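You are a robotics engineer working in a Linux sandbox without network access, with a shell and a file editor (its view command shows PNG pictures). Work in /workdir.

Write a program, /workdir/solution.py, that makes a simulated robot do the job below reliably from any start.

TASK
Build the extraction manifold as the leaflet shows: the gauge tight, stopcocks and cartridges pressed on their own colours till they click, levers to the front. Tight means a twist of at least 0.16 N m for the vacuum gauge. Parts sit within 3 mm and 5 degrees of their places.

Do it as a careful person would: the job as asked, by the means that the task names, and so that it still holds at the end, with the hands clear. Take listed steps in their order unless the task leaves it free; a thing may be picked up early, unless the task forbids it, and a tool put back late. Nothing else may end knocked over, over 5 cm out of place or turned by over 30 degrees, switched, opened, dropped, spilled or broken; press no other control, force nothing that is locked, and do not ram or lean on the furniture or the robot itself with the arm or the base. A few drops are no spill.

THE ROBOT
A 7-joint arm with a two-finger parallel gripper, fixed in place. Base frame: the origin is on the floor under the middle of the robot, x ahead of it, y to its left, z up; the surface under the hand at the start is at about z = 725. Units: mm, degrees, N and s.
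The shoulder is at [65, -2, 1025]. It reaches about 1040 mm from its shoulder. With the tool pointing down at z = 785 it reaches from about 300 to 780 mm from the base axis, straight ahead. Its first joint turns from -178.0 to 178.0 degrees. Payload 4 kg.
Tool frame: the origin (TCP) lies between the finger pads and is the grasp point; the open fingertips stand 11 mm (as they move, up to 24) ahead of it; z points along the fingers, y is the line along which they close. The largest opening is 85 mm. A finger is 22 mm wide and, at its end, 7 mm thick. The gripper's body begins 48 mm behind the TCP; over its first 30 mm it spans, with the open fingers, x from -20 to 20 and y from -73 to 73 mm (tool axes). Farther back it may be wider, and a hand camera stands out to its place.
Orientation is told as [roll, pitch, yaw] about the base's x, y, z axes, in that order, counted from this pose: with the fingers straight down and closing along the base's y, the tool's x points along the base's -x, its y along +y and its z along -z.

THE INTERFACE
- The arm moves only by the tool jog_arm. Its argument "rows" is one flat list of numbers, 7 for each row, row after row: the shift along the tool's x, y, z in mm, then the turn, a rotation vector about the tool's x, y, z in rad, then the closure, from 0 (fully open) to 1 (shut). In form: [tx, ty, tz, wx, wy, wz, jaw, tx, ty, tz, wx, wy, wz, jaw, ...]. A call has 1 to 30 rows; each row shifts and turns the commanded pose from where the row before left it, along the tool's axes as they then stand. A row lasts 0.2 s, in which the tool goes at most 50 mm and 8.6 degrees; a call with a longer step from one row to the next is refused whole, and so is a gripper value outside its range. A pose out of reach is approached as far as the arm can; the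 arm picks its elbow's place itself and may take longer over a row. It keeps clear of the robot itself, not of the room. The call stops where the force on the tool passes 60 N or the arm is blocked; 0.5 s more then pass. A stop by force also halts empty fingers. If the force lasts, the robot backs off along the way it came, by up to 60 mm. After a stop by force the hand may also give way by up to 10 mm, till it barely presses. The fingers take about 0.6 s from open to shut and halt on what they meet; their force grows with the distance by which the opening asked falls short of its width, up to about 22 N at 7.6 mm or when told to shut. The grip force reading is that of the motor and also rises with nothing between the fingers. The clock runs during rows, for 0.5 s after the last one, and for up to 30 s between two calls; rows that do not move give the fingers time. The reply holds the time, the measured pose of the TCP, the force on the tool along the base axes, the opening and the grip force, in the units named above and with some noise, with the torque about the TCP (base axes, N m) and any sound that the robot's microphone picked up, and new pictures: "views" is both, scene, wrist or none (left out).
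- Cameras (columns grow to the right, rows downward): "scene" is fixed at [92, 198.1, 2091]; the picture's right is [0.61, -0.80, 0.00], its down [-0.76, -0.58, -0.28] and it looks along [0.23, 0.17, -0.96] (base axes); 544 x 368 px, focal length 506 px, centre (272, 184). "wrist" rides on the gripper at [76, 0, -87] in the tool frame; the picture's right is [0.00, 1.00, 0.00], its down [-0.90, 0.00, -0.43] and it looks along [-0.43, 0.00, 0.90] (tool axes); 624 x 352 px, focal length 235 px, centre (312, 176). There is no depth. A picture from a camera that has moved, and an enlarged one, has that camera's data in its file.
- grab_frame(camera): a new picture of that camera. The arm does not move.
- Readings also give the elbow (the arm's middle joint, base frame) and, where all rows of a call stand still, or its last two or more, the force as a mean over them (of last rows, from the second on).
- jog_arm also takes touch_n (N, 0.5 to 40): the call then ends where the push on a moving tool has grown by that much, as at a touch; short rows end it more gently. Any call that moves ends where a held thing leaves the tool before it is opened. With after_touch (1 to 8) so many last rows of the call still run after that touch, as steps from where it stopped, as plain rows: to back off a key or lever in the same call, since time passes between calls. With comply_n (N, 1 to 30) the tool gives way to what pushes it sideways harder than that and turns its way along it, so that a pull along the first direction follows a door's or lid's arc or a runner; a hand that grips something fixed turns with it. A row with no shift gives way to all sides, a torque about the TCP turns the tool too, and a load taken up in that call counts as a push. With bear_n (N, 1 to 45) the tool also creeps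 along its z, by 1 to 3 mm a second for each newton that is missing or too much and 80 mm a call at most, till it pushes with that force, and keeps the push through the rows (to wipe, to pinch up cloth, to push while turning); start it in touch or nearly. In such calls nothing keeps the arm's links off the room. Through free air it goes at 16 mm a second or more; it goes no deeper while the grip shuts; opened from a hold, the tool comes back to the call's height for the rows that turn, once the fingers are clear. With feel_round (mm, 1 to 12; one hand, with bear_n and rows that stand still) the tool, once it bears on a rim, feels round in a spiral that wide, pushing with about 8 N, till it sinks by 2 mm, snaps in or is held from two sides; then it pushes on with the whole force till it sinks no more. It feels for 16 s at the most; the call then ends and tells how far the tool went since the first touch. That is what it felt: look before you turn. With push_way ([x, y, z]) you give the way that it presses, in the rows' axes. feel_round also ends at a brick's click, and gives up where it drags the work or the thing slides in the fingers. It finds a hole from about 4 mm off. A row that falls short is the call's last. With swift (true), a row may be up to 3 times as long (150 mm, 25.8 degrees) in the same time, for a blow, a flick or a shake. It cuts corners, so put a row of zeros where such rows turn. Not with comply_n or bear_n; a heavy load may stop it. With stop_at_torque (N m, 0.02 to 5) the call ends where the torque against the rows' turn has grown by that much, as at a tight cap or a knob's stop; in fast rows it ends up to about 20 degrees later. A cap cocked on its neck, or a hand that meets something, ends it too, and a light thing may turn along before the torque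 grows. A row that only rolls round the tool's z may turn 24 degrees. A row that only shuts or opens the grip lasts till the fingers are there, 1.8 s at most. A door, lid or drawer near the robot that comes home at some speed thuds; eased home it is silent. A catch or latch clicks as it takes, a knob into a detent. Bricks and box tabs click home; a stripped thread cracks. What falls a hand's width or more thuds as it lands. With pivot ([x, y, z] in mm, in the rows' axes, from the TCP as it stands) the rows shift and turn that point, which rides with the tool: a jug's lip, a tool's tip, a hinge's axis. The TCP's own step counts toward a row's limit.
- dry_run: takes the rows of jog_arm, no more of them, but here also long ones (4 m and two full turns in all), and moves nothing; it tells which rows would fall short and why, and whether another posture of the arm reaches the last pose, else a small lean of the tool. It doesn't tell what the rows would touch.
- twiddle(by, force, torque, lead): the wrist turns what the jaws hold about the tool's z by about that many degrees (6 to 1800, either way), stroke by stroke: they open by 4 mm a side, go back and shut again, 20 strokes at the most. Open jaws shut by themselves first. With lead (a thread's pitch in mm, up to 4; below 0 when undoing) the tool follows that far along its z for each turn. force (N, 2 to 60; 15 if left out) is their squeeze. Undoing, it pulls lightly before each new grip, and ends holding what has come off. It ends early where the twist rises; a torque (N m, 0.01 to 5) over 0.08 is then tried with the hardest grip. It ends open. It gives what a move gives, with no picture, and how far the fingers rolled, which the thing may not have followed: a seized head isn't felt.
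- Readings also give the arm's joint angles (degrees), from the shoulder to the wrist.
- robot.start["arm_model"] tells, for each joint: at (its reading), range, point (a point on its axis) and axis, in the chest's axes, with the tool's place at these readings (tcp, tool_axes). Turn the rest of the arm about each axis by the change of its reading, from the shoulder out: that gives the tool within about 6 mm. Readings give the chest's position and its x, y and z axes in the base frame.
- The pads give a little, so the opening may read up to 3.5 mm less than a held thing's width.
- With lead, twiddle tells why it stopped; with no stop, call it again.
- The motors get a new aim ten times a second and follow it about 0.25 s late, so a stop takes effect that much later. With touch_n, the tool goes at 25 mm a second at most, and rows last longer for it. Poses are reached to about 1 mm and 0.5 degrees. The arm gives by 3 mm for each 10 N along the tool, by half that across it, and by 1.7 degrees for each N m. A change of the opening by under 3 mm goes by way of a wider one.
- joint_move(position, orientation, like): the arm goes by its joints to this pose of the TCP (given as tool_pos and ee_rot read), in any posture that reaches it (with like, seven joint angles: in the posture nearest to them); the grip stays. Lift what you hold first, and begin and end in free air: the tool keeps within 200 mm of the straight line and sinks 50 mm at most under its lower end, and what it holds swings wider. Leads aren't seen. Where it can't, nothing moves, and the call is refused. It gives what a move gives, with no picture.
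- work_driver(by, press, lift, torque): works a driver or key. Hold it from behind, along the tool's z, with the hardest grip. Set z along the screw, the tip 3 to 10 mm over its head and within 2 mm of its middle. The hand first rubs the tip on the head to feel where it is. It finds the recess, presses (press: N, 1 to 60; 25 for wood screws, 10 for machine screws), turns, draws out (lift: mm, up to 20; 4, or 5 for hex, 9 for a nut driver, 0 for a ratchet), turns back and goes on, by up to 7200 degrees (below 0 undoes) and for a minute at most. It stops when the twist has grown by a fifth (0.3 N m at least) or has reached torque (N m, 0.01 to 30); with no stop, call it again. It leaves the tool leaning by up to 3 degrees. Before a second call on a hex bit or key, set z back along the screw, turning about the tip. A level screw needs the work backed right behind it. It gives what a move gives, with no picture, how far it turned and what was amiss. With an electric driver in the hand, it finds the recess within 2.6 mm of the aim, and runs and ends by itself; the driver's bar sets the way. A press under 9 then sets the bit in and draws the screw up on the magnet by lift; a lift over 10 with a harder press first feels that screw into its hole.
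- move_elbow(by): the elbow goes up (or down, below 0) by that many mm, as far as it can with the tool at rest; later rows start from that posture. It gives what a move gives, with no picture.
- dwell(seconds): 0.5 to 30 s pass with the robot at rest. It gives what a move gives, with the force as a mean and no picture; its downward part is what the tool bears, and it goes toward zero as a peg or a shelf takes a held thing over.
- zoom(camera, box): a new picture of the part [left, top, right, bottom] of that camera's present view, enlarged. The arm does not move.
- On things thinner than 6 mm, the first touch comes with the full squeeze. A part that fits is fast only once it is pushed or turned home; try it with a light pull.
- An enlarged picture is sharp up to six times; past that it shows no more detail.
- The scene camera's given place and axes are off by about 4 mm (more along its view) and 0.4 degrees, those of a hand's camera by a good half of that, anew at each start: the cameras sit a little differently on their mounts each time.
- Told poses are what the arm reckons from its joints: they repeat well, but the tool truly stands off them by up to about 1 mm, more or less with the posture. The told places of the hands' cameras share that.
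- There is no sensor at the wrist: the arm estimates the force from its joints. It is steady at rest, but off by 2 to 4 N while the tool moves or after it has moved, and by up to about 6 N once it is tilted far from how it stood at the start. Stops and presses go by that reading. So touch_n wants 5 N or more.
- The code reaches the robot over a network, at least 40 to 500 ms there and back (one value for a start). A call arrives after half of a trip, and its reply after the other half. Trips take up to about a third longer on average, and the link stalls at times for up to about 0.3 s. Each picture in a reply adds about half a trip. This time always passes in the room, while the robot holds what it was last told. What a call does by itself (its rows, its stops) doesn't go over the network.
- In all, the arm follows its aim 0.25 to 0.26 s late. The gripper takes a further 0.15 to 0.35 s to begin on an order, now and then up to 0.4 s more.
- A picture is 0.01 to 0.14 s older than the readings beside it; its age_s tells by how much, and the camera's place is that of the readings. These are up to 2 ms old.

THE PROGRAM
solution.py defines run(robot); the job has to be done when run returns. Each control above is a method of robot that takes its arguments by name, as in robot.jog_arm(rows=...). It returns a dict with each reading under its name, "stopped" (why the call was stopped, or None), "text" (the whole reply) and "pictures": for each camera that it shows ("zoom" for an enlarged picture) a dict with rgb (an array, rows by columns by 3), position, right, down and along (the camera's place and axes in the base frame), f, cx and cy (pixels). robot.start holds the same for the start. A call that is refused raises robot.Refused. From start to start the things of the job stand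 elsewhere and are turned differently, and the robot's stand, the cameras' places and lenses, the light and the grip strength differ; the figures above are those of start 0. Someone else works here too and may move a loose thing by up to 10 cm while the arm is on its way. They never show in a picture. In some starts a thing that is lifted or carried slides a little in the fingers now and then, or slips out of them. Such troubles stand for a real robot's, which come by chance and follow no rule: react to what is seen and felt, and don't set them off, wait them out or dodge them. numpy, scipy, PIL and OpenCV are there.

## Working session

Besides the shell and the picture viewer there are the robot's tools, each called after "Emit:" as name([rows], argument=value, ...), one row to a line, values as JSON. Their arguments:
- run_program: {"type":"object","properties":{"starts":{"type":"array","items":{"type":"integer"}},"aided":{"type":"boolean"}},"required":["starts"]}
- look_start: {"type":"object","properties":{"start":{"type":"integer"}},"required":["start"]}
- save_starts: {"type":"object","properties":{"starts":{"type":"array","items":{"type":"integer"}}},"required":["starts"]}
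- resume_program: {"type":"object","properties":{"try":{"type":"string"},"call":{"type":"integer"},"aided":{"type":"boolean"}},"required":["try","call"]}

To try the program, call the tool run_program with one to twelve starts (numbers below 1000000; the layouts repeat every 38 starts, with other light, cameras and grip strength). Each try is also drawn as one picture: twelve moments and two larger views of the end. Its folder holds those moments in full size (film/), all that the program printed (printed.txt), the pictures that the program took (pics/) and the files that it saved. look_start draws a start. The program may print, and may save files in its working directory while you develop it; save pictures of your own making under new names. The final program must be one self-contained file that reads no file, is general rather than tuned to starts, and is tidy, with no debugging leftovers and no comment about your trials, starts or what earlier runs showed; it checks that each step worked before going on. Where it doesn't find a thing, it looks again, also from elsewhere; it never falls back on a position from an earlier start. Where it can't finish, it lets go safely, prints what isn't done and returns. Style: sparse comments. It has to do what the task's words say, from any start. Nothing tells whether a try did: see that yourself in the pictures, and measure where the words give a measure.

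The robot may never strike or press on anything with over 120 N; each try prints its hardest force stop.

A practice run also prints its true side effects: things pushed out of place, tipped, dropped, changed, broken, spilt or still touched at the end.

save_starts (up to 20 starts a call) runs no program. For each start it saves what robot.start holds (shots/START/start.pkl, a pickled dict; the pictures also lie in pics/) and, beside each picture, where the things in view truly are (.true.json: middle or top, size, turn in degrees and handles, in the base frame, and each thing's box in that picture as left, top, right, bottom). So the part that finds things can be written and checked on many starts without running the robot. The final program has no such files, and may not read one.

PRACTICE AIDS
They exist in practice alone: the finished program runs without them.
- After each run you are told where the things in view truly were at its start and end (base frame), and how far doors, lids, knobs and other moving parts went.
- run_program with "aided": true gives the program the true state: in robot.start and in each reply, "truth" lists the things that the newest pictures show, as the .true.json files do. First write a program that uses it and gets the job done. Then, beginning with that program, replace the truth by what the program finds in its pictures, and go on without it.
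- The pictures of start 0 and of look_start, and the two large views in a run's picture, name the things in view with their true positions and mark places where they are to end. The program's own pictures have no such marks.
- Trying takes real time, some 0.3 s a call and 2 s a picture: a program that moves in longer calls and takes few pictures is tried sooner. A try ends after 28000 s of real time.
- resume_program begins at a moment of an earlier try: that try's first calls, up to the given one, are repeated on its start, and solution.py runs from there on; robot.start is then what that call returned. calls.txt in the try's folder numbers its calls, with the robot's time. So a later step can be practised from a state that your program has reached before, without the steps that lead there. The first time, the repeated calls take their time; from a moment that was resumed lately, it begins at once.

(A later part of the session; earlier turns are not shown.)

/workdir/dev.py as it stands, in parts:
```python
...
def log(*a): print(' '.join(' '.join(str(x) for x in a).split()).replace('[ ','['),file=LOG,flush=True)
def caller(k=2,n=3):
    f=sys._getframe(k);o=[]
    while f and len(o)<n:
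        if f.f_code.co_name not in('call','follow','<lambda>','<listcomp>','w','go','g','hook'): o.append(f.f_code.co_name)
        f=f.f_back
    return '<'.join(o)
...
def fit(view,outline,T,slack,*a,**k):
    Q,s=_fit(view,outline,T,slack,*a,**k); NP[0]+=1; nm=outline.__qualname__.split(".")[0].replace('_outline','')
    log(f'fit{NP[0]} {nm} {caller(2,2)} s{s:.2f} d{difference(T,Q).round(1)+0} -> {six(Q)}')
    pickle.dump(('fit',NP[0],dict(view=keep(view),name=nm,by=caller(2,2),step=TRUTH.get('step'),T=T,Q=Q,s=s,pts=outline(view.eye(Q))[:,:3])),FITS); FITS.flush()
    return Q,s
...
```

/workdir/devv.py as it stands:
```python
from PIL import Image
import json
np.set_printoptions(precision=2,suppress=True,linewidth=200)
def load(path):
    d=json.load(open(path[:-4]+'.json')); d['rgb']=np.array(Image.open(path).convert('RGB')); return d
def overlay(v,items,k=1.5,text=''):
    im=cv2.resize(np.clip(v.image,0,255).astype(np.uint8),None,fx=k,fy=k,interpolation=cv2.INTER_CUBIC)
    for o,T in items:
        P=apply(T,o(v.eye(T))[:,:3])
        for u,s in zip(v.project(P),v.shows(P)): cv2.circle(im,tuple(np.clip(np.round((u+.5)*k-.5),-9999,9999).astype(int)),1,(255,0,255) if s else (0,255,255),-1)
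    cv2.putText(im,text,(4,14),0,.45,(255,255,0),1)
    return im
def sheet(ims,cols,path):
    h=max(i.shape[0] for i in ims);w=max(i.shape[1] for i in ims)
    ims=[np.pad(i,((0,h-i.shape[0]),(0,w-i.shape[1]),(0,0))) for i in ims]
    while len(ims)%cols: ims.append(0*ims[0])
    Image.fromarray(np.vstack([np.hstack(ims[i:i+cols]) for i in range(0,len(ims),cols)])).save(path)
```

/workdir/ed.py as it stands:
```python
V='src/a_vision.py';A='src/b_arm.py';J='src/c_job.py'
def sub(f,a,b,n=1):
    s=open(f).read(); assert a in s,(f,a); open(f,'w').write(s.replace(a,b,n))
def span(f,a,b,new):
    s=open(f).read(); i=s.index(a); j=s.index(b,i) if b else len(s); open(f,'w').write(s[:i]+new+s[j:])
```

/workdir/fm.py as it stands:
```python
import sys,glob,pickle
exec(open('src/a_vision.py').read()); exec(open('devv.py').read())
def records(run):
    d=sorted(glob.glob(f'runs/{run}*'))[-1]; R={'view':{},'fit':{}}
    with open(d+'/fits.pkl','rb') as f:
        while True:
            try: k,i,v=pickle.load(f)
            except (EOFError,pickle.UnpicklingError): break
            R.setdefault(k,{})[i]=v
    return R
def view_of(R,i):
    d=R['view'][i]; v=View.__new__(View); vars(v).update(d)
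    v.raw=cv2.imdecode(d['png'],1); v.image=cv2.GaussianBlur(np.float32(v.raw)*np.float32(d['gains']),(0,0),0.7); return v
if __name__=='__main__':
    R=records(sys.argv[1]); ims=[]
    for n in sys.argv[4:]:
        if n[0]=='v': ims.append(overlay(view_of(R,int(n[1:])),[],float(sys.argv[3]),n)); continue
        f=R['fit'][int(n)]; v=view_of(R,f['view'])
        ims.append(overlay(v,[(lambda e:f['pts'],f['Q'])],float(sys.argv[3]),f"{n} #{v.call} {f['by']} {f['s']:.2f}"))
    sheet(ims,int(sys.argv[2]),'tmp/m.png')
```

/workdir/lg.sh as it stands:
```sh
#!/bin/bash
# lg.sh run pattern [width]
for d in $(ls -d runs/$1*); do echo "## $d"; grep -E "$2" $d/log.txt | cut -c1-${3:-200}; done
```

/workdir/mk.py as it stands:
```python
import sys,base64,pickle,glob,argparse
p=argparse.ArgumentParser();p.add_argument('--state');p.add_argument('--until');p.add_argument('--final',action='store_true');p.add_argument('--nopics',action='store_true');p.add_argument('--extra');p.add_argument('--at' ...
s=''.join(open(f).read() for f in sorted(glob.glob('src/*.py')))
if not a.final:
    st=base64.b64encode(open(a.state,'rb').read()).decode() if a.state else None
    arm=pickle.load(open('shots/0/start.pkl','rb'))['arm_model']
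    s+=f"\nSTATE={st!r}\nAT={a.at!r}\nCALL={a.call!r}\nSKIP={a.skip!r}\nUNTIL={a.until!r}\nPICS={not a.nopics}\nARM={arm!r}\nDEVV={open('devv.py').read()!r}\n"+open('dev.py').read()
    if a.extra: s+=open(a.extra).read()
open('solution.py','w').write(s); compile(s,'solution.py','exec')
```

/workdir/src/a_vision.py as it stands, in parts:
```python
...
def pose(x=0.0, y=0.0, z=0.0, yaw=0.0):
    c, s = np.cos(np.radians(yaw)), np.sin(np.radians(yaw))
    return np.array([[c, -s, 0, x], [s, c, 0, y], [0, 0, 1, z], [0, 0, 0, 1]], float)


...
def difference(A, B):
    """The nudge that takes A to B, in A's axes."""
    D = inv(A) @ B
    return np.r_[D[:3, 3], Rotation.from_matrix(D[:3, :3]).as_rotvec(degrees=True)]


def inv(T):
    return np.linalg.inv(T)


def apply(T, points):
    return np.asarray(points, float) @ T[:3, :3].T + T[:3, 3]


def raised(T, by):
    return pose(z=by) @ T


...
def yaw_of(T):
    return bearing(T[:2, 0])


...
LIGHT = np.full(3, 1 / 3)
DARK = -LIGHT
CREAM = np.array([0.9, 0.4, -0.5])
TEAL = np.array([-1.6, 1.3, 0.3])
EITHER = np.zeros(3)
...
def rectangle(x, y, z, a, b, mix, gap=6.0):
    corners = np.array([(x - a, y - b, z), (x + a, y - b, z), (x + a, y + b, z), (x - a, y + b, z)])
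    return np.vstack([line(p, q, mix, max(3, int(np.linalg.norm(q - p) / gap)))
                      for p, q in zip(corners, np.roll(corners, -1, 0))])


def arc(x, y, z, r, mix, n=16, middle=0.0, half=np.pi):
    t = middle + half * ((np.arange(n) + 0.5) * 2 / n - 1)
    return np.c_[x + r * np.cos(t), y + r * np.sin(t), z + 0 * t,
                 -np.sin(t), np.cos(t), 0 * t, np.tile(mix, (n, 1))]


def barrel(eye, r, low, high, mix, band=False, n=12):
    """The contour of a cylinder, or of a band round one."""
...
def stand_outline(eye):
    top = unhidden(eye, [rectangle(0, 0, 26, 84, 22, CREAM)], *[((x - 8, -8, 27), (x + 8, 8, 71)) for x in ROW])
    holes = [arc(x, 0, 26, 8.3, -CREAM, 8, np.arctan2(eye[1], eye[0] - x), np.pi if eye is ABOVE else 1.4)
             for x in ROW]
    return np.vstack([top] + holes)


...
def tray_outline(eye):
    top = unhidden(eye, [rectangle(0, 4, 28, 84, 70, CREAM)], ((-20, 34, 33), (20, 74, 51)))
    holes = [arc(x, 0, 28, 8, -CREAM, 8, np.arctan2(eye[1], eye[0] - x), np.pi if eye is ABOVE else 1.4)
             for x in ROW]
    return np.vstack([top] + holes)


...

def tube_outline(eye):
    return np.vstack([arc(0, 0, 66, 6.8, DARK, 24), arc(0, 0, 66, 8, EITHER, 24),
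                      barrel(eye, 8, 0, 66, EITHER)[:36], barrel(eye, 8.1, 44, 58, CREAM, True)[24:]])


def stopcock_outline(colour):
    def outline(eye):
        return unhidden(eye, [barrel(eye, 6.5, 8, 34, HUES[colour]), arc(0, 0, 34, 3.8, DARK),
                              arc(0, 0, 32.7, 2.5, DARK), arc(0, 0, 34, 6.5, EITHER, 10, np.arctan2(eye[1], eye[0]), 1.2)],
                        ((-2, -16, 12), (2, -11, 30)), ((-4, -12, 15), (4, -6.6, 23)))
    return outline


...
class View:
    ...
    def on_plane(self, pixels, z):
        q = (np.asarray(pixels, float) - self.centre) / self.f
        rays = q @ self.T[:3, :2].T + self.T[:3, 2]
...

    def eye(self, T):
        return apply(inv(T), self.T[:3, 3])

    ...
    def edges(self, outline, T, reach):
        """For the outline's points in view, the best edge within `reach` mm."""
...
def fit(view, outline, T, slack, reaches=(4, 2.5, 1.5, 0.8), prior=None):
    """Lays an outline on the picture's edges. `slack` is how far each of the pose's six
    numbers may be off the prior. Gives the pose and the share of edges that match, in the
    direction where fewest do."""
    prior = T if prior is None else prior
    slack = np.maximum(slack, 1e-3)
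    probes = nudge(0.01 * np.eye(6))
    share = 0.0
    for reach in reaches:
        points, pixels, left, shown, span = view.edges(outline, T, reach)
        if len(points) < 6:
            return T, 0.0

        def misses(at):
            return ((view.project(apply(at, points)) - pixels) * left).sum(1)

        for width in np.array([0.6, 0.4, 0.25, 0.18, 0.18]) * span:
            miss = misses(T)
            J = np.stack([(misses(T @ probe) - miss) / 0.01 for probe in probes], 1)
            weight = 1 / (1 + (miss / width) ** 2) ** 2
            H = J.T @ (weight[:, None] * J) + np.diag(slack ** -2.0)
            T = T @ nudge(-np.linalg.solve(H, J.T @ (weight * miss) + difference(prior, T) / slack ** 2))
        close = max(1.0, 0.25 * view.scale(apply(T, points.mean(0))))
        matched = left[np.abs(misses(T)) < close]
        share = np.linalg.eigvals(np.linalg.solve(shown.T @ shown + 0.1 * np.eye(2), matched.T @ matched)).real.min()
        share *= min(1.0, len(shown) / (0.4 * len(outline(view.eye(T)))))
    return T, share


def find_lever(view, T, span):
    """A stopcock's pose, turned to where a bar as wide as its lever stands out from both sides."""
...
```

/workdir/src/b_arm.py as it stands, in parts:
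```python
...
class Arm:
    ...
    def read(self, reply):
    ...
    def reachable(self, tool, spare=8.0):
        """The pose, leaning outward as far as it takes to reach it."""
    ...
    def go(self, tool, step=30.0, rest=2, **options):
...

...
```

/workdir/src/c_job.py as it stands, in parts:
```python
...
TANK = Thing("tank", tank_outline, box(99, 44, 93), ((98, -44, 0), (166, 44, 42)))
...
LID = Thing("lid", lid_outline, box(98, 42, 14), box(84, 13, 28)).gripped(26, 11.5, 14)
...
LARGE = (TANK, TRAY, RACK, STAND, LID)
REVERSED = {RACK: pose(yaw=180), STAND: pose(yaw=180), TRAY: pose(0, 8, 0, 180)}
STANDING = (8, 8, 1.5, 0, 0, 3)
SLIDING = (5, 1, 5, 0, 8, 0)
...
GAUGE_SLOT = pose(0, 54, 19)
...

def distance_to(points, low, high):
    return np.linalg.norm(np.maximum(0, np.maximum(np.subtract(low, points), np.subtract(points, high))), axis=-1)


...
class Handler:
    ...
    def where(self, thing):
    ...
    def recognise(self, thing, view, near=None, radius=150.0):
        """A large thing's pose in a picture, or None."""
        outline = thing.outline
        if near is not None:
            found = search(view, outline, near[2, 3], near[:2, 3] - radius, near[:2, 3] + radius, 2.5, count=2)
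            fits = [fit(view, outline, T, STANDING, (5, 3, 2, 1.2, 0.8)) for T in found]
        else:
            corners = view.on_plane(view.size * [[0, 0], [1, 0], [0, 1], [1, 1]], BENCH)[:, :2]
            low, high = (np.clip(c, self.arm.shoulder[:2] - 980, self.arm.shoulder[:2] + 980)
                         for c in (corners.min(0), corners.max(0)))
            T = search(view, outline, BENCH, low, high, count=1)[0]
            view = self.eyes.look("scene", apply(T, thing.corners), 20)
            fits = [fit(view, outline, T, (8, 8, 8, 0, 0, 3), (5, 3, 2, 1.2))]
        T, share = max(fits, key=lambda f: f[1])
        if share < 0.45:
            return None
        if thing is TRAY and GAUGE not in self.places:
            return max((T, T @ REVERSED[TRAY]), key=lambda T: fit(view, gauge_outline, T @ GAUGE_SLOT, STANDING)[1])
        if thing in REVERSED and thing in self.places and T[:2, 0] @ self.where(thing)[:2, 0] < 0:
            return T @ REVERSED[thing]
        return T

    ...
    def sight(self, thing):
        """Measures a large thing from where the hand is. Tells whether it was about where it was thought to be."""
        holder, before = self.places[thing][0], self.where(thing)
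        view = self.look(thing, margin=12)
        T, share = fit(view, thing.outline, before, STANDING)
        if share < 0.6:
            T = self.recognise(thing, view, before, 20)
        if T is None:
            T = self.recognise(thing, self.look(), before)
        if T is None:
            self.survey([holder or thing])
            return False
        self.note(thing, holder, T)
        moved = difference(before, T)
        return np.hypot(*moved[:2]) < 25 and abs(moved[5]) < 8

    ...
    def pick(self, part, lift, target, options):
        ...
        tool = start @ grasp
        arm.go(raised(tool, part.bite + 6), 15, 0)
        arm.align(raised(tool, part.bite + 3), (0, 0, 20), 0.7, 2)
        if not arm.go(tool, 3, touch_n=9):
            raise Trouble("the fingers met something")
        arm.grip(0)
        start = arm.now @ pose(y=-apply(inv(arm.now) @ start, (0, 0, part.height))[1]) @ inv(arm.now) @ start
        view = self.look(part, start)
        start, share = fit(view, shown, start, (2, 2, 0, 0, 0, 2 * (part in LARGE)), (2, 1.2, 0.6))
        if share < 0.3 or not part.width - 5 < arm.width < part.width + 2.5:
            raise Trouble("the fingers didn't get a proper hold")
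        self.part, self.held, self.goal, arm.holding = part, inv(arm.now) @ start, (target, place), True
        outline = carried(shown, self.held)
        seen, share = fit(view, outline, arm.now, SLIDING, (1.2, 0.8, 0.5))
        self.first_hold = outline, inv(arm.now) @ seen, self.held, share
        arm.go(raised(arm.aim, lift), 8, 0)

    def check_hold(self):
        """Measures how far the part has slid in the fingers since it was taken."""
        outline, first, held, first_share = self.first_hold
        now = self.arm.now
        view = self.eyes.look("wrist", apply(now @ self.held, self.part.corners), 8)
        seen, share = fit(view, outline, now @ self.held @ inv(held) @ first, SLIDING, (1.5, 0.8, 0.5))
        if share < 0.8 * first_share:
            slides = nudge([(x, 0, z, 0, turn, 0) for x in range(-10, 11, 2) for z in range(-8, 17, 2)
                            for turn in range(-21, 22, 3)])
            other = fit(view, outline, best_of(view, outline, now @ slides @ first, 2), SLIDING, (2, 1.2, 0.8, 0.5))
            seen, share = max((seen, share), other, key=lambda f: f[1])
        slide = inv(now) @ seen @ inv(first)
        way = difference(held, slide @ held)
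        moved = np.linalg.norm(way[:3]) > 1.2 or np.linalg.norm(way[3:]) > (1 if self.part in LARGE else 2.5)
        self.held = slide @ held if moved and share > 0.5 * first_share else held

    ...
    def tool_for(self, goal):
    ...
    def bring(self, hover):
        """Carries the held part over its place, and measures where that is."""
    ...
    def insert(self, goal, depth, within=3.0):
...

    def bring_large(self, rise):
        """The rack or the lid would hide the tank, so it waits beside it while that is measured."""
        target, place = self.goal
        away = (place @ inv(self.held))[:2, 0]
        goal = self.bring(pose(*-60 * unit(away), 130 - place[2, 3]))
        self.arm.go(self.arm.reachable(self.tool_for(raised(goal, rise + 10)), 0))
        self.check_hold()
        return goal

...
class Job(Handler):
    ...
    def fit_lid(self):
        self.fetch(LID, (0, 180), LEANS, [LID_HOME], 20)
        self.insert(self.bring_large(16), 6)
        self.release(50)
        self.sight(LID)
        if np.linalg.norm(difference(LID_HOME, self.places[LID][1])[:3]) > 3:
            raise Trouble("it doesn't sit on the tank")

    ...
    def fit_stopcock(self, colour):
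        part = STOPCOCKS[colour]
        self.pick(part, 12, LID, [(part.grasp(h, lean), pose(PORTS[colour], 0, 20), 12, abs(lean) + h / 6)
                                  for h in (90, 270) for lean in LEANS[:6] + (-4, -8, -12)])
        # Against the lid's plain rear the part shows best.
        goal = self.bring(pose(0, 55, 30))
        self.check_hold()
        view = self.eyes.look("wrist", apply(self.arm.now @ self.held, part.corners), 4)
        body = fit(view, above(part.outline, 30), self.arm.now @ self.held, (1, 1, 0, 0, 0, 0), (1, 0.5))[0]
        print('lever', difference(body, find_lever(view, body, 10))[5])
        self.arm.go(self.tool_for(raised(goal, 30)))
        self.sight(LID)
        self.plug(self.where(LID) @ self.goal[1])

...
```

Emit:
run_program(starts=[0,2,8], aided=true)

```text
start 0: the program ran to its end; ended at 101 s after 60 calls; force stops 0; side effects: none; picture: runs/014_start0/film.png
truly, at the start (base frame, mm): vacuum tank middle [474.0, 372.0, 771.0], turned 52.0 degrees; grey tube rack middle [146.0, 539.0, 760.0], turned -37.0 degrees; collection tube middle [203.0, 745.0, 763.0], turned -38.0 degrees; collection tube middle [235.0, 719.0, 763.0], turned -38.0 degrees; collection tube middle [268.0, 692.0, 763.0], turned -38.0 degrees; collection tube middle [301.0, 666.0, 763.0], turned -38.0 degrees; manifold lid middle [427.0, 583.0, 739.0], turned -5.0 degrees; red stopcock middle [548.0, 126.0, 762.0], turned -25.0 degrees; red cartridge middle [549.0, 194.0, 763.0], turned -40.0 degrees; yellow stopcock middle [482.0, 182.0, 762.0], turned -60.0 degrees; yellow cartridge middle [613.0, 140.0, 763.0], turned -40.0 degrees; green stopcock middle [581.0, 98.0, 762.0], turned -10.0 degrees; green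 cartridge middle [517.0, 221.0, 763.0], turned -40.0 degrees; blue stopcock middle [514.0, 154.0, 762.0], turned -50.0 degrees; blue cartridge middle [581.0, 167.0, 763.0], turned -40.0 degrees; vacuum gauge middle [600.0, 222.0, 760.0], turned -40.0 degrees
truly, at the end (base frame, mm): vacuum tank middle [474.0, 372.0, 771.0], turned 52.0 degrees; grey tube rack middle [146.0, 539.0, 760.0], turned -37.0 degrees; collection tube middle [203.0, 745.0, 763.0], turned -38.0 degrees; collection tube middle [235.0, 719.0, 763.0], turned -38.0 degrees; collection tube middle [268.0, 692.0, 763.0], turned -38.0 degrees; collection tube middle [301.0, 666.0, 763.0], turned -38.0 degrees; manifold lid middle [427.0, 583.0, 739.0], turned -5.0 degrees; red stopcock middle [548.0, 126.0, 762.0], turned -25.0 degrees; red cartridge middle [549.0, 194.0, 763.0], turned -40.0 degrees; yellow stopcock middle [482.0, 182.0, 762.0], turned -60.0 degrees; yellow cartridge middle [613.0, 140.0, 763.0], turned -40.0 degrees; green stopcock middle [581.0, 98.0, 762.0], turned -10.0 degrees; green cartridge middle [517.0, 221.0, 763.0], turned -40.0 degrees; blue stopcock middle [514.0, 154.0, 762.0], turned -50.0 degrees; blue cartridge middle [581.0, 167.0, 763.0], turned -40.0 degrees; vacuum gauge middle [600.0, 222.0, 760.0], turned -40.0 degrees
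finding the things: not found: tube stand
finding the things: not found: tube stand
finding the things: not found: tube stand
Not done: finding the things, reading the colours, gauge, tightening the gauge, rack, tube 1, tube 2, tube 3, tube 4, lid, red stopcock, yellow stopcock, green stopcock, blue stopcock, red cartridge, yellow cartridge, green cartridge, blue cartridge

start 2: the program ran to its end; ended at 361 s after 255 calls; force stops 0; side effects: spe lid is still touched; picture: runs/014_start2/film.png
truly, at the start (base frame, mm): vacuum tank middle [348.0, 455.0, 771.0], turned 124.0 degrees; grey tube rack middle [29.0, 613.0, 760.0], turned -43.0 degrees; collection tube middle [104.0, 668.0, 763.0], turned -42.0 degrees; collection tube middle [135.0, 640.0, 763.0], turned -42.0 degrees; collection tube middle [166.0, 611.0, 763.0], turned -42.0 degrees; collection tube middle [198.0, 583.0, 763.0], turned -42.0 degrees; manifold lid middle [195.0, 793.0, 739.0], turned -116.0 degrees; red stopcock middle [506.0, 211.0, 762.0], turned -18.0 degrees; red cartridge middle [498.0, 279.0, 763.0], turned -33.0 degrees; yellow stopcock middle [433.0, 259.0, 762.0], turned -53.0 degrees; yellow cartridge middle [569.0, 233.0, 763.0], turned -33.0 degrees; green stopcock middle [542.0, 188.0, 762.0], turned -3.0 degrees; green cartridge middle [463.0, 302.0, 763.0], turned -33.0 degrees; blue stopcock middle [469.0, 235.0, 762.0], turned -43.0 degrees; blue cartridge middle [533.0, 256.0, 763.0], turned -33.0 degrees; vacuum gauge middle [545.0, 313.0, 760.0], turned -33.0 degrees
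truly, at the end (base frame, mm): vacuum tank middle [348.0, 455.0, 771.0], turned 124.0 degrees; grey tube rack middle [366.0, 428.0, 773.0], turned -56.0 degrees; collection tube middle [402.0, 376.0, 775.0], turned -86.0 degrees; collection tube middle [378.0, 410.0, 775.0], turned -71.0 degrees; manifold lid middle [344.0, 482.0, 920.0], turned 124.0 degrees; red stopcock middle [506.0, 211.0, 762.0], turned -18.0 degrees; red cartridge middle [498.0, 279.0, 763.0], turned -33.0 degrees; yellow stopcock middle [433.0, 259.0, 762.0], turned -53.0 degrees; yellow cartridge middle [569.0, 233.0, 763.0], turned -33.0 degrees; green stopcock middle [542.0, 188.0, 762.0], turned -3.0 degrees; green cartridge middle [463.0, 302.0, 763.0], turned -33.0 degrees; blue stopcock middle [469.0, 235.0, 762.0], turned -43.0 degrees; blue cartridge middle [533.0, 256.0, 763.0], turned -33.0 degrees; vacuum gauge middle [284.0, 549.0, 774.0], turned 88.0 degrees; white tube stand middle [151.0, 625.0, 738.0], turned -42.0 degrees; leaflet middle [562.0, 722.0, 858.0], turned -46.0 degrees
lid: the tank doesn't stay in one place
lid: the tank doesn't stay in one place
lid: the tank doesn't stay in one place
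Not done: lid, red stopcock, yellow stopcock, green stopcock, blue stopcock, red cartridge, yellow cartridge, green cartridge, blue cartridge

start 8: the program ran to its end; ended at 297 s after 172 calls; force stops 0; side effects: spe tube0 is still touched; picture: runs/014_start8/film.png
truly, at the start (base frame, mm): vacuum tank middle [443.0, 480.0, 771.0], turned 42.0 degrees; grey tube rack middle [57.0, 698.0, 760.0], turned 146.0 degrees; collection tube middle [231.0, 615.0, 763.0], turned -38.0 degrees; collection tube middle [264.0, 589.0, 763.0], turned -38.0 degrees; collection tube middle [297.0, 563.0, 763.0], turned -38.0 degrees; collection tube middle [330.0, 537.0, 763.0], turned -38.0 degrees; manifold lid middle [271.0, 800.0, 739.0], turned -11.0 degrees; red stopcock middle [490.0, 140.0, 762.0], turned -32.0 degrees; red cartridge middle [500.0, 207.0, 763.0], turned -47.0 degrees; yellow stopcock middle [432.0, 204.0, 762.0], turned -67.0 degrees; yellow cartridge middle [557.0, 146.0, 763.0], turned -47.0 degrees; green stopcock middle [520.0, 109.0, 762.0], turned -17.0 degrees; green cartridge middle [471.0, 238.0, 763.0], turned -47.0 degrees; blue stopcock middle [460.0, 172.0, 762.0], turned -57.0 degrees; blue cartridge middle [528.0, 177.0, 763.0], turned -47.0 degrees; vacuum gauge middle [554.0, 229.0, 760.0], turned -47.0 degrees
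truly, at the end (base frame, mm): vacuum tank middle [444.0, 480.0, 771.0], turned 42.0 degrees; grey tube rack middle [420.0, 458.0, 773.0], turned 42.0 degrees; collection tube middle [384.0, 429.0, 917.0], turned -63.0 degrees; collection tube middle [264.0, 589.0, 763.0], turned -38.0 degrees; collection tube middle [297.0, 563.0, 763.0], turned -38.0 degrees; collection tube middle [330.0, 537.0, 763.0], turned -38.0 degrees; manifold lid middle [271.0, 800.0, 739.0], turned -11.0 degrees; red stopcock middle [490.0, 140.0, 762.0], turned -32.0 degrees; red cartridge middle [500.0, 207.0, 763.0], turned -47.0 degrees; yellow stopcock middle [432.0, 204.0, 762.0], turned -67.0 degrees; yellow cartridge middle [557.0, 146.0, 763.0], turned -47.0 degrees; green stopcock middle [520.0, 109.0, 762.0], turned -17.0 degrees; green cartridge middle [471.0, 238.0, 763.0], turned -47.0 degrees; blue stopcock middle [460.0, 172.0, 762.0], turned -57.0 degrees; blue cartridge middle [528.0, 177.0, 763.0], turned -47.0 degrees; vacuum gauge middle [529.0, 555.0, 774.0], turned -1.0 degrees
finding the things: not found: tube stand
tube 1: it doesn't go down into its place
tube 1: it doesn't go down into its place
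tube 1: it doesn't go down into its place
Not done: tube 1, tube 2, tube 3, tube 4, lid, red stopcock, yellow stopcock, green stopcock, blue stopcock, red cartridge, yellow cartridge, green cartridge, blue cartridge
```

```bash
cd /workdir; ./lg.sh 014 "END|stand recog" 120 | awk 'NR<6 || /END|##/ || NR>19'; ./lg.sh 014_start2 "HOLD|>>"; sed -n '/=== lid/,/!!!/p' runs/014_start2/log.txt | head -24 | cut -c1-170; sed -n '/=== tube 1/,/!!!/p' runs/014_start8/log.txt | head -32 | cut -c1-330
```

```text
## runs/014_start0
fit6 stand recognise<survey s0.32 d[0.4 1.4 5.2 0. 0. 1.3] -> [255.9 707.3 730.2 -38.7 0. ]
fit8 stand recognise<survey s0.32 d[0.4 1.3 5.5 0. 0. 1.3] -> [255.9 707.2 730.5 -38.7 0. ]
fit9 stand recognise<survey s0.39 d[0.4 1.3 5.6 0. 0. 1.3] -> [255.9 707.2 730.6 -38.7 0. ]
fit10 stand recognise<survey s0.35 d[0.4 1.3 5.6 0. 0. 1.3] -> [255.9 707.2 730.6 -38.7 0. ]
END real 71
## runs/014_start2
fit42 stand recognise<sight s0.10 d[0.1 0.8 -0.5 0. 0. 1.5] -> [163.3 614.2 724.5 137.5 0. ]
fit43 stand recognise<sight s0.73 d[-1.9 -0.2 -0.4 0. 0. 1.5] -> [150.4 626.1 724.6 137.5 0. ]
END real 289
## runs/014_start8
fit6 stand recognise<survey s0.45 d[-0.3 -1.4 -1.6 0. 0. -2. ] -> [279. 575.4 723.4 -38. 0. ]
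fit8 stand recognise<survey s0.45 d[-0.3 -1.3 -1.8 0. 0. -2. ] -> [279. 575.4 723.2 -38. 0. ]
fit9 stand recognise<survey s0.41 d[-1.9 -0.8 -2.6 0. 0. 2. ] -> [279. 575.7 722.4 142. 0. ]
fit10 stand recognise<survey s0.45 d[-0.3 -1.4 -1.6 0. 0. -2. ] -> [279. 575.4 723.4 -38. 0. ]
fit11 stand recognise<survey s0.45 d[-0.5 -1.2 -2.3 0. 0. -2. ] -> [278.9 575.6 722.7 -38. 0. ]
fit17 stand recognise<survey s0.41 d[-0.6 -1. -3.1 0. 0. -2. ] -> [278.9 575.9 721.9 -38. 0. ]
fit20 stand recognise<survey s0.47 d[-0.3 -1.3 -1.7 0. 0. -2. ] -> [279. 575.4 723.3 -38. 0. ]
fit45 stand recognise<sight s0.55 d[1.3 -1.1 -1.5 0. 0. 2. ] -> [279.3 576.2 723.5 -38. 0. ]
fit46 stand recognise<sight s0.55 d[-4.1 -2.4 -1.5 0. 0. 2. ] -> [279.3 576.2 723.5 -38. 0. ]
END real 205
## runs/014_start2
HOLD gauge tilt 0.1 err [1.8 1. -1.6] yaw -0.0 true tilt 1
#61 125.0 7 tighten_gauge<attempt stop_=0.3 [285.0,548.0,802.7] [-0.1,-0.4,143.0] F[-0.6,-1.0,-0.6] M-0.11 w39.7 j38,73,-81 >> TORQUE
HOLD rack tilt 0.2 err [-0.4 -0.2 0.1] yaw 0.2 true tilt 0
#91 167.9 26 lower<insert touch=7 [366.0,428.2,812.1] [0.0,0.2,-145.5] F[1.4,0.0,2.4] M0.1 w16.0 j24,89,-2 >> TOUCH
HOLD tube 1 tilt 0.0 err [0. -0.7 -0.6] yaw -179.9 true tilt 0
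HOLD tube 2 tilt 0.1 err [-0.6 0.7 -1.1] yaw -179.7 true tilt 0
#135 229.0 21 lower<insert touch=7 [352.2,448.8,814.0] [0.1,-0.3,124.4] F[1.7,0.3,1.5] M0.03 w15.7 j42,87,-83 >> TOUCH
HOLD tube 3 tilt 0.4 err [-0.1 0.3 -1.1] yaw -180.0 true tilt 0
#155 256.0 22 lower<insert touch=7 [379.1,408.2,814.2] [-0.1,0.2,123.9] F[0.1,0.0,0.8] M0.16 w15.7 j42,91,-79 >> TOUCH
HOLD tube 4 tilt 0.2 err [0.8 -1. -1.3] yaw -180.0 true tilt 0
#179 291.5 22 lower<insert touch=7 [401.5,376.6,813.8] [0.2,-0.5,-55.9] F[1.0,-0.1,1.4] M0.16 w16.0 j-0,92,75 >> TOUCH
=== lid at call 183 real 202
#184 299.8 17 travel<travel [200.1,789.8,809.4] [-0.3,19.7,-115.3] F[0.0,0.9,1.3] M0.12 w40.0 j16,33,-14
fit75 lid sight<pick s0.02 d[-0.4 -0.3 0. 0. 0. -1.2] -> [204. 797.7 725. -116.7 0. ]
fit76 lid recognise<sight s1.00 d[-0.5 0. 0. 0. 0. 0. ] -> [194.3 792.7 725. -116. 0. ]
fit77 lid recognise<sight s1.00 d[-0.9 -5.5 0. 0. 0. -3.9] -> [194.4 792.7 725. -115.9 0. ]
#186 301.0 2 pick<fetch [189.4,785.9,785.5] [0.2,20.0,-115.6] F[1.0,-0.5,-0.7] M-0.01 w40.0 j17,38,-15
#187 302.4 4 align<pick [190.9,785.7,782.1] [0.2,20.0,-115.7] F[0.0,0.4,0.5] M0.01 w40.0 j17,38,-15
#188 304.3 7 pick<fetch touch=9 [191.2,785.6,767.8] [-0.3,19.8,-116.3] F[-0.4,0.7,-0.7] M0.05 w40.0 j16,38,-16
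#189 305.7 2 grip<pick [191.2,785.5,768.0] [-0.3,19.8,-116.3] F[-0.3,1.4,-0.6] M0.04 w25.9 j16,38,-16
fit78 lid pick<fetch s1.00 d[0.2 0. 0. 0. 0. -0.1] -> [194.5 792.4 725. -116. 0. ]
fit79 carried pick<fetch s1.00 d[0.1 0. -0.1 0. -0.2 0. ] -> [191.2 785.6 768.2 63.7 160.4]
#191 306.9 3 pick<fetch [190.9,785.7,788.1] [-0.4,19.8,-116.3] F[-1.5,1.3,-4.0] M-0.11 w25.9 j19,37,-15
#192 311.9 22 travel<travel [328.5,483.5,897.9] [-0.2,19.6,123.8] F[0.2,0.2,-1.9] M0.0 w25.9 j49,64,-106
fit80 tank sight<bring s0.01 d[0. 0.3 -0.1 0. 0. -0.1] -> [366.3 427.7 725. 124. 0. ]
fit81 tank recognise<sight s0.02 d[0. -2.6 0.1 0. 0. 2.6] -> [369.3 426.5 725.2 -57.4 0. ]
fit82 tank recognise<sight s0.00 d[0. -2.3 0. 0. 0. 0.3] -> [379.5 432. 725.1 -67.7 0. ]
fit83 tank recognise<sight s0.14 d[-2.4 2.5 0. 0. 0. -1.3] -> [292.5 304.7 725.1 -145.3 0. ]
fit84 tank recognise<sight s0.13 d[-0.6 0.7 0.2 0. 0. -1. ] -> [302.4 287.4 725.2 -153. 0. ]
fit85 tank recognise<survey s0.50 d[-1.2 1.1 5.7 0. 0. 0.5] -> [377.1 432.9 730.7 124.5 0. ]
#197 315.6 5 travel<travel [338.6,488.7,897.5] [-0.5,19.9,124.1] F[1.1,-1.0,-3.4] M0.02 w25.9 j49,62,-106
fit86 tank sight<bring s0.00 d[0. 0. 0. 0. 0. 0.] -> [377.1 432.9 725. 124.5 0. ]
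fit87 tank recognise<sight s0.25 d[1.2 -1.9 0. 0. 0. -0.1] -> [366.1 428.3 725. -56.1 0. ]
fit88 tank recognise<sight s0.12 d[2.4 0.4 0. 0. 0. 0.2] -> [376. 430.9 725. -63.8 0. ]
fit89 tank recognise<sight s0.10 d[-0.3 2.2 -0.1 0. 0. -2.3] -> [249.1 339.5 724.9 -122.3 0. ]
=== tube 1 at call 134 real 163
#135 246.7 19 travel<travel [229.1,614.8,850.2] [0.0,0.0,-113.1] F[0.1,-1.6,-0.9] M0.01 w27.3 j-28,55,-21
fit44 stand sight<pick s0.55 d[-0.3 0.8 -1.5 0. 0. 0. ] -> [279.3 576.2 723.5 -38. 0. ]
fit45 stand recognise<sight s0.55 d[1.3 -1.1 -1.5 0. 0. 2. ] -> [279.3 576.2 723.5 -38. 0. ]
fit46 stand recognise<sight s0.55 d[-4.1 -2.4 -1.5 0. 0. 2. ] -> [279.3 576.2 723.5 -38. 0. ]
fit47 above pick<fit_tube s0.76 d[0.3 -0.1 0. 0. 0. 0. ] -> [229.8 614.8 728.5 -38. 0. ]
#138 248.0 2 pick<fit_tube [229.8,614.8,824.3] [0.0,0.0,-113.1] F[-1.2,-1.2,-1.8] M0.09 w27.3 j-28,56,-21
#139 249.4 4 align<pick [229.7,615.0,822.1] [0.0,0.1,-113.1] F[-0.6,1.2,0.4] M0.0 w27.3 j-28,57,-21
#140 251.9 10 pick<fit_tube touch=9 [230.0,614.6,801.6] [0.0,0.1,-113.1] F[0.3,0.6,0.2] M0.03 w27.3 j-27,58,-22
#141 253.3 2 grip<pick [230.0,614.6,801.8] [0.0,0.1,-113.1] F[0.7,0.4,-0.1] M0.02 w15.7 j-27,58,-22
fit48 above pick<fit_tube s0.41 d[0.7 -1.2 0. 0. 0. 0. ] -> [229.9 613.3 728.5 -38. 0. ]
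fit49 carried pick<fit_tube s0.44 d[1.9 -0.1 -2.6 0. 0.2 0. ] -> [230.7 616.3 804.4 66.9 179.7]
#143 254.8 4 pick<fit_tube [230.0,615.2,827.5] [0.0,0.1,-113.1] F[-0.8,1.1,-1.5] M-0.07 w15.7 j-28,56,-21
#144 258.0 13 travel<travel [372.8,417.5,907.2] [0.0,0.1,-137.9] F[0.4,-1.1,0.0] M0.04 w15.7 j-26,82,-25
fit50 tank sight<bring s0.99 d[0.3 0.2 -0.2 0. 0. 0.1] -> [419.1 458.3 725. 41.9 0. ]
fit51 carried check_hold<fit_tube s0.33 d[-3.1 -0.2 2.8 0. -0.4 0. ] -> [371.7 416.8 907. 42.1 179.8]
fit52 carried check_hold<fit_tube s0.44 d[-1.1 0.2 0.7 0. 1.2 0. ] -> [366.4 411.6 896.7 42.1 163.5]
HOLD tube 1 SLID [-11.2 0.2 12.4 0. -16.8 0. ] tilt 16.8 err [-18.7 -17.1 -15.4] yaw 0.8 true tilt 0
fit53 rack_deck sight_deck<fit_tube s0.89 d[-0.1 -0.1 -0.2 0. 0. -0.1] -> [419.3 458.5 738. 41.9 0. ]
#148 259.9 4 lower<insert [378.4,421.5,871.7] [0.1,16.8,-138.5] F[0.4,-0.7,0.2] M-0.03 w15.7 j-19,103,-37
#149 261.5 5 align<lower [378.5,423.1,866.6] [0.1,16.7,-138.5] F[-0.1,1.6,-2.1] M-0.1 w15.7 j-18,103,-37
#150 262.9 4 align<lower [378.5,423.1,866.6] [0.1,16.7,-138.0] F[-1.4,-0.1,-1.0] M-0.11 w15.7 j-19,103,-37
#151 267.1 22 lower<insert touch=7 [377.9,422.5,842.3] [0.0,17.2,-138.0] F[-1.5,1.6,0.9] M-0.18 w15.7 j-16,105,-39 >> TOUCH
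!!! tube 1 Trouble("it doesn't go down into its place") [('fit_tube', 1186), ('insert', 958)]
=== tube 1 at call 152 real 182
#153 270.6 5 travel<travel [377.7,422.1,921.3] [0.1,17.2,-138.0] F[-1.1,0.6,-0.6] M-0.05 w15.7 j-22,100,-33
fit54 tank sight<bring s0.96 d[-0.4 0.3 0. 0. 0. 0.1] -> [418.7 458.3 724.9 41.9 0. ]
fit55 carried check_hold<fit_tube s0.43 d[-0.2 0.1 -2.1 0. 2.4 0. ] -> [373.8 418.3 910.9 42. 177. ]
HOLD tube 1 SLID [0. 0.1 -2.4 0. 2.4 0. ] tilt 2.7 err [-13.7 -11.8 -21.1] yaw 0.1 true tilt 17
fit56 rack_deck sight_deck<fit_tube s0.85 d[0.1 -0.1 -0.4 0. 0. 0. ] -> [419. 458.5 737.6 41.9 0. ]
#157 272.6 5 lower<insert [377.8,422.4,868.2] [-0.1,14.7,-138.0] F[-0.8,-0.7,-1.0] M-0.02 w15.7 j-20,101,-34
#158 274.2 5 align<lower [378.1,422.3,863.4] [-0.1,14.7,-138.1] F[-1.1,1.1,-1.4] M-0.02 w15.7 j-19,101,-34
```

```bash
cd /workdir && python3 fm.py 014_start8 2 1 6 44 47 49 52 53 && cp tmp/m.png tmp/m1.png && python3 fm.py 014_start2 2 1 80 42 && cp tmp/m.png tmp/m2.png
```

```text
(no output)
```

View /workdir/tmp/m1.png

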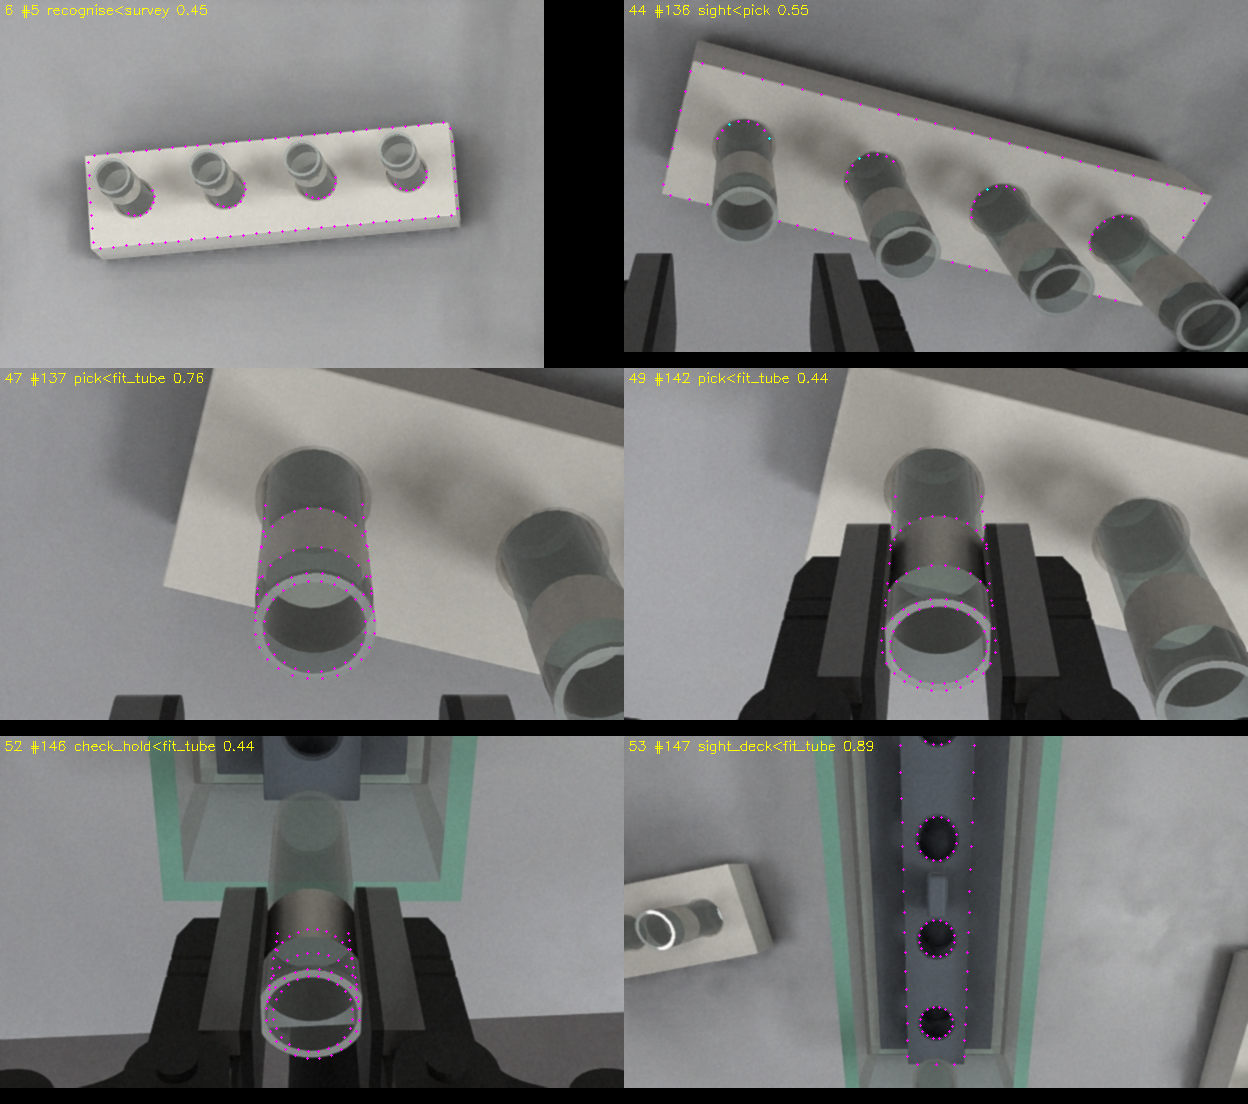

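View /workdir/tmp/m2.png

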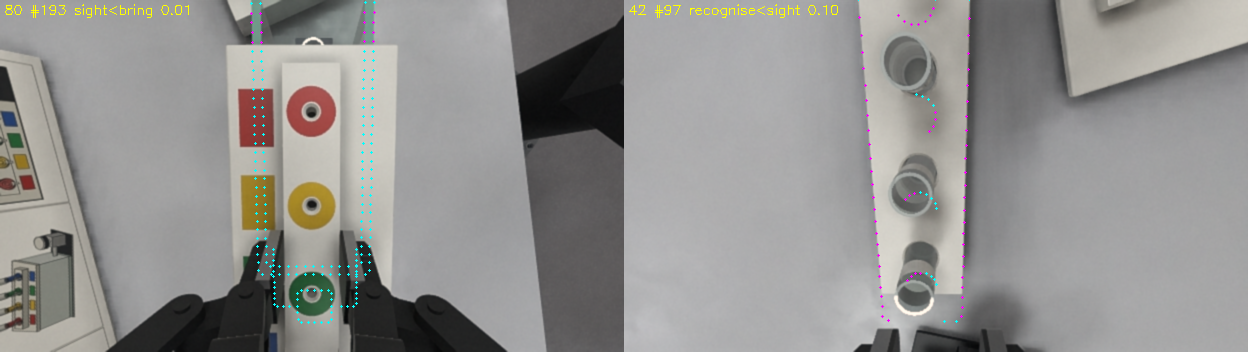

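```bash
cd /workdir && cat > tmp/bias.py <<'E'
import sys; sys.argv=sys.argv[:1]+sys.argv[1:]; __name__='x'
exec(open('fm.py').read())
import collections
def sizes(v,Q,cy,z,a,b,mix,z0=725):
    # residual per side in mm (outward +), with z pinned
    T=pose(*Q[:2,3],z0,yaw_of(Q)); out=[]
    o=lambda e:rectangle(0,cy,z,a,b,mix,3)
    T,_=fit(v,o,T,(5,5,0,0,0,2),(2,1.2,.8))
    P,px,left,_,_=v.edges(o,T,1.0); q=apply(inv(T),v.on_plane(px,z0+z))-P; e=v.eye(T)
    for ax,h,c in((0,a,0),(1,b,cy)):
        r=[]
        for s in(-1,1):
            m=np.abs(P[:,ax]-c-s*h)<1e-6
            r.append((s*np.median(q[m,ax]) if m.sum()>4 else np.nan, 'n' if s*(e[ax]-c)>h else 'f'))
        out.append(f'{r[0][0]+r[1][0]:5.2f}{r[0][1]}{r[1][1]}')
    return ' '.join(out)
for run in sys.argv[1:]:
    R=records(run); seen=set()
    for i,f in R['fit'].items():
        if f['s']<.5 or f['view'] in seen or 'survey' in f['by']: continue
        m={'stand':(0,26,84,22,CREAM),'tray':(4,28,84,70,CREAM),'tank':(0,93,96,40,TEAL),'rack':(0,7.5,89.3,33.3,DARK)}.get(f['name'])
        if m: seen.add(f['view']); print(run,i,f['name'],round(f['Q'][2,3],1),sizes(view_of(R,f['view']),f['Q'],*m))
E
python3 tmp/bias.py 014_start2 014_start8 | sort -k3,3 -s
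```

```text
014_start2 34 rack 725.5  0.87ff  0.07fn
014_start2 36 rack 725.5 -0.31ff   nanfn
014_start8 38 rack 725.8  0.17ff  0.69nf
014_start2 43 stand 724.6   nanff -0.12ff
014_start2 51 stand 724.6   nannf -0.13ff
014_start2 59 stand 724.5   nanff -0.11ff
014_start2 67 stand 723.9   nanfn -0.22fn
014_start8 44 stand 723.5 -0.59ff -0.40fn
014_start2 9 tank 725.9  0.89ff  0.37fn
014_start2 11 tank 726.2  1.28ff  0.48nf
014_start2 13 tank 725.6   nanff  0.23ff
014_start2 15 tank 725.8  0.91ff  0.36fn
014_start2 16 tank 726.2  1.31ff  0.50nf
014_start2 17 tank 725.5   nanff  0.22ff
014_start2 31 tank 725.4  0.53fn  0.18fn
014_start2 38 tank 725.6  0.66ff   nanff
014_start2 47 tank 725.2   nanfn  0.06ff
014_start2 55 tank 724.8   nanff -0.03ff
014_start2 63 tank 724.8  0.16nf -0.02ff
014_start2 71 tank 725.1   nanff  0.08ff
014_start8 21 tank 727.8   nanff  1.13fn
014_start8 22 tank 727.5  2.51fn  0.89ff
014_start8 23 tank 727.5   nanff  1.06nf
014_start8 24 tank 727.7   nanff  1.15fn
014_start8 25 tank 727.6  2.58fn  0.92ff
014_start8 26 tank 727.4   nanff  1.02nf
014_start8 36 tank 725.6  1.19fn   nanfn
014_start8 41 tank 725.2  0.31ff   nanff
014_start8 50 tank 725.0   nanff  0.03ff
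014_start8 54 tank 724.9   nanff  0.01ff
014_start8 57 tank 724.9   nanff  0.02ff
014_start2 19 tray 724.4 -0.51ff  0.03fn
014_start2 27 tray 723.5 -0.60ff -0.67fn
014_start8 27 tray 724.6 -0.37ff -0.18ff
014_start8 32 tray 723.7 -0.15ff   nanfn
```

```bash
cd /workdir && python3 - <<'E'
from ed import *
span(V,'def tube_outline','def stopcock_outline','''def tube_outline(eye):
    near = np.arctan2(eye[1], eye[0])
    label = [arc(0, 0, z, 8.05, mix, 12, near + side, 1.2)
             for z, side, mix in ((44, 0, EITHER), (58, 0, EITHER), (44, np.pi, LIGHT), (58, np.pi, DARK))]
    return np.vstack([arc(0, 0, 66, 6.8, DARK, 24), arc(0, 0, 66, 8, LIGHT, 24), barrel(eye, 8, 0, 66, EITHER)[:36]] + label)


''')
sub(V,"rectangle(0, 0, 26, 84, 22, CREAM)","rectangle(0, 0, 26, 83.8, 21.9, CREAM)")
sub(V,"arc(x, 0, 26, 8.3,","arc(x, 0, 26, 8,")
sub(V,"rectangle(0, 4, 28, 84, 70, CREAM)","rectangle(0, 4, 28, 83.8, 69.8, CREAM)")
sub(V,"close = max(1.0, 0.25 * view.scale","close = max(1.0, max(0.25, 0.45 * reach) * view.scale")
sub(J,"(8, 8, 8, 0, 0, 3), (5, 3, 2, 1.2))","(8, 8, 8, 0, 0, 3), (5, 3, 2.5))")
sub(J,"fit(view, outline, T, STANDING, (5, 3, 2, 1.2, 0.8))","fit(view, outline, T, standing(thing), (5, 3, 2, 1.2, 0.8))")
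sub(J,"fit(view, thing.outline, before, STANDING)","fit(view, thing.outline, before, standing(thing))")
sub(J,"T @ GAUGE_SLOT, STANDING)","T @ GAUGE_SLOT, UPRIGHT)")
sub(J,"STANDING = (8, 8, 1.5, 0, 0, 3)","UPRIGHT = (3, 3, 0, 0, 0, 0)")
sub(J,"def distance_to",'''def standing(thing):
    """The slack for fitting a large thing. Only the tank and the lid have edges crisp enough to tell their height."""
    return 8, 8, 1.5 * (thing in (TANK, LID)), 0, 0, 3


def distance_to''')
sub(J,'''        start, share = fit(view, shown, start, (2, 2, 0, 0, 0, 2 * (part in LARGE)), (2, 1.2, 0.6))
''','''        seen, share = fit(view, shown, start, (2, 2, 0, 0, 0, 2 * (part in LARGE)), (2, 1.2, 0.6))
        if part in LARGE:
            start = seen
''')
span(J,'    def bring_large','        self.arm.go(self.arm.reachable(self.tool_for(raised(goal, rise','''    def bring_large(self, rise, aside=0.0):
        goal = self.bring(pose(0, aside, 130 - self.goal[1][2, 3]))
''')
sub(J,'''        self.insert(self.bring_large(16), 6)''','''        # The lid would hide the tank, so it waits beside it while that is measured.
        aside = 100 * np.sign(apply(inv(self.where(TANK)), self.arm.shoulder)[1])
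        self.insert(self.bring_large(16, aside), 6)''')
sub(J,'''        self.held = slide @ held if moved and share > 0.5 * first_share else held''','''        self.held = slide @ held if moved and share > 0.8 * first_share and share > 0.6 else held''')
sub(J,"print('lever', difference(body, find_lever(view, body, 10))[5])","log('LEVER', difference(body, find_lever(view, body, 10))[5].round(1))")
E
python3 mk.py && echo ok
```

```text
ok
```

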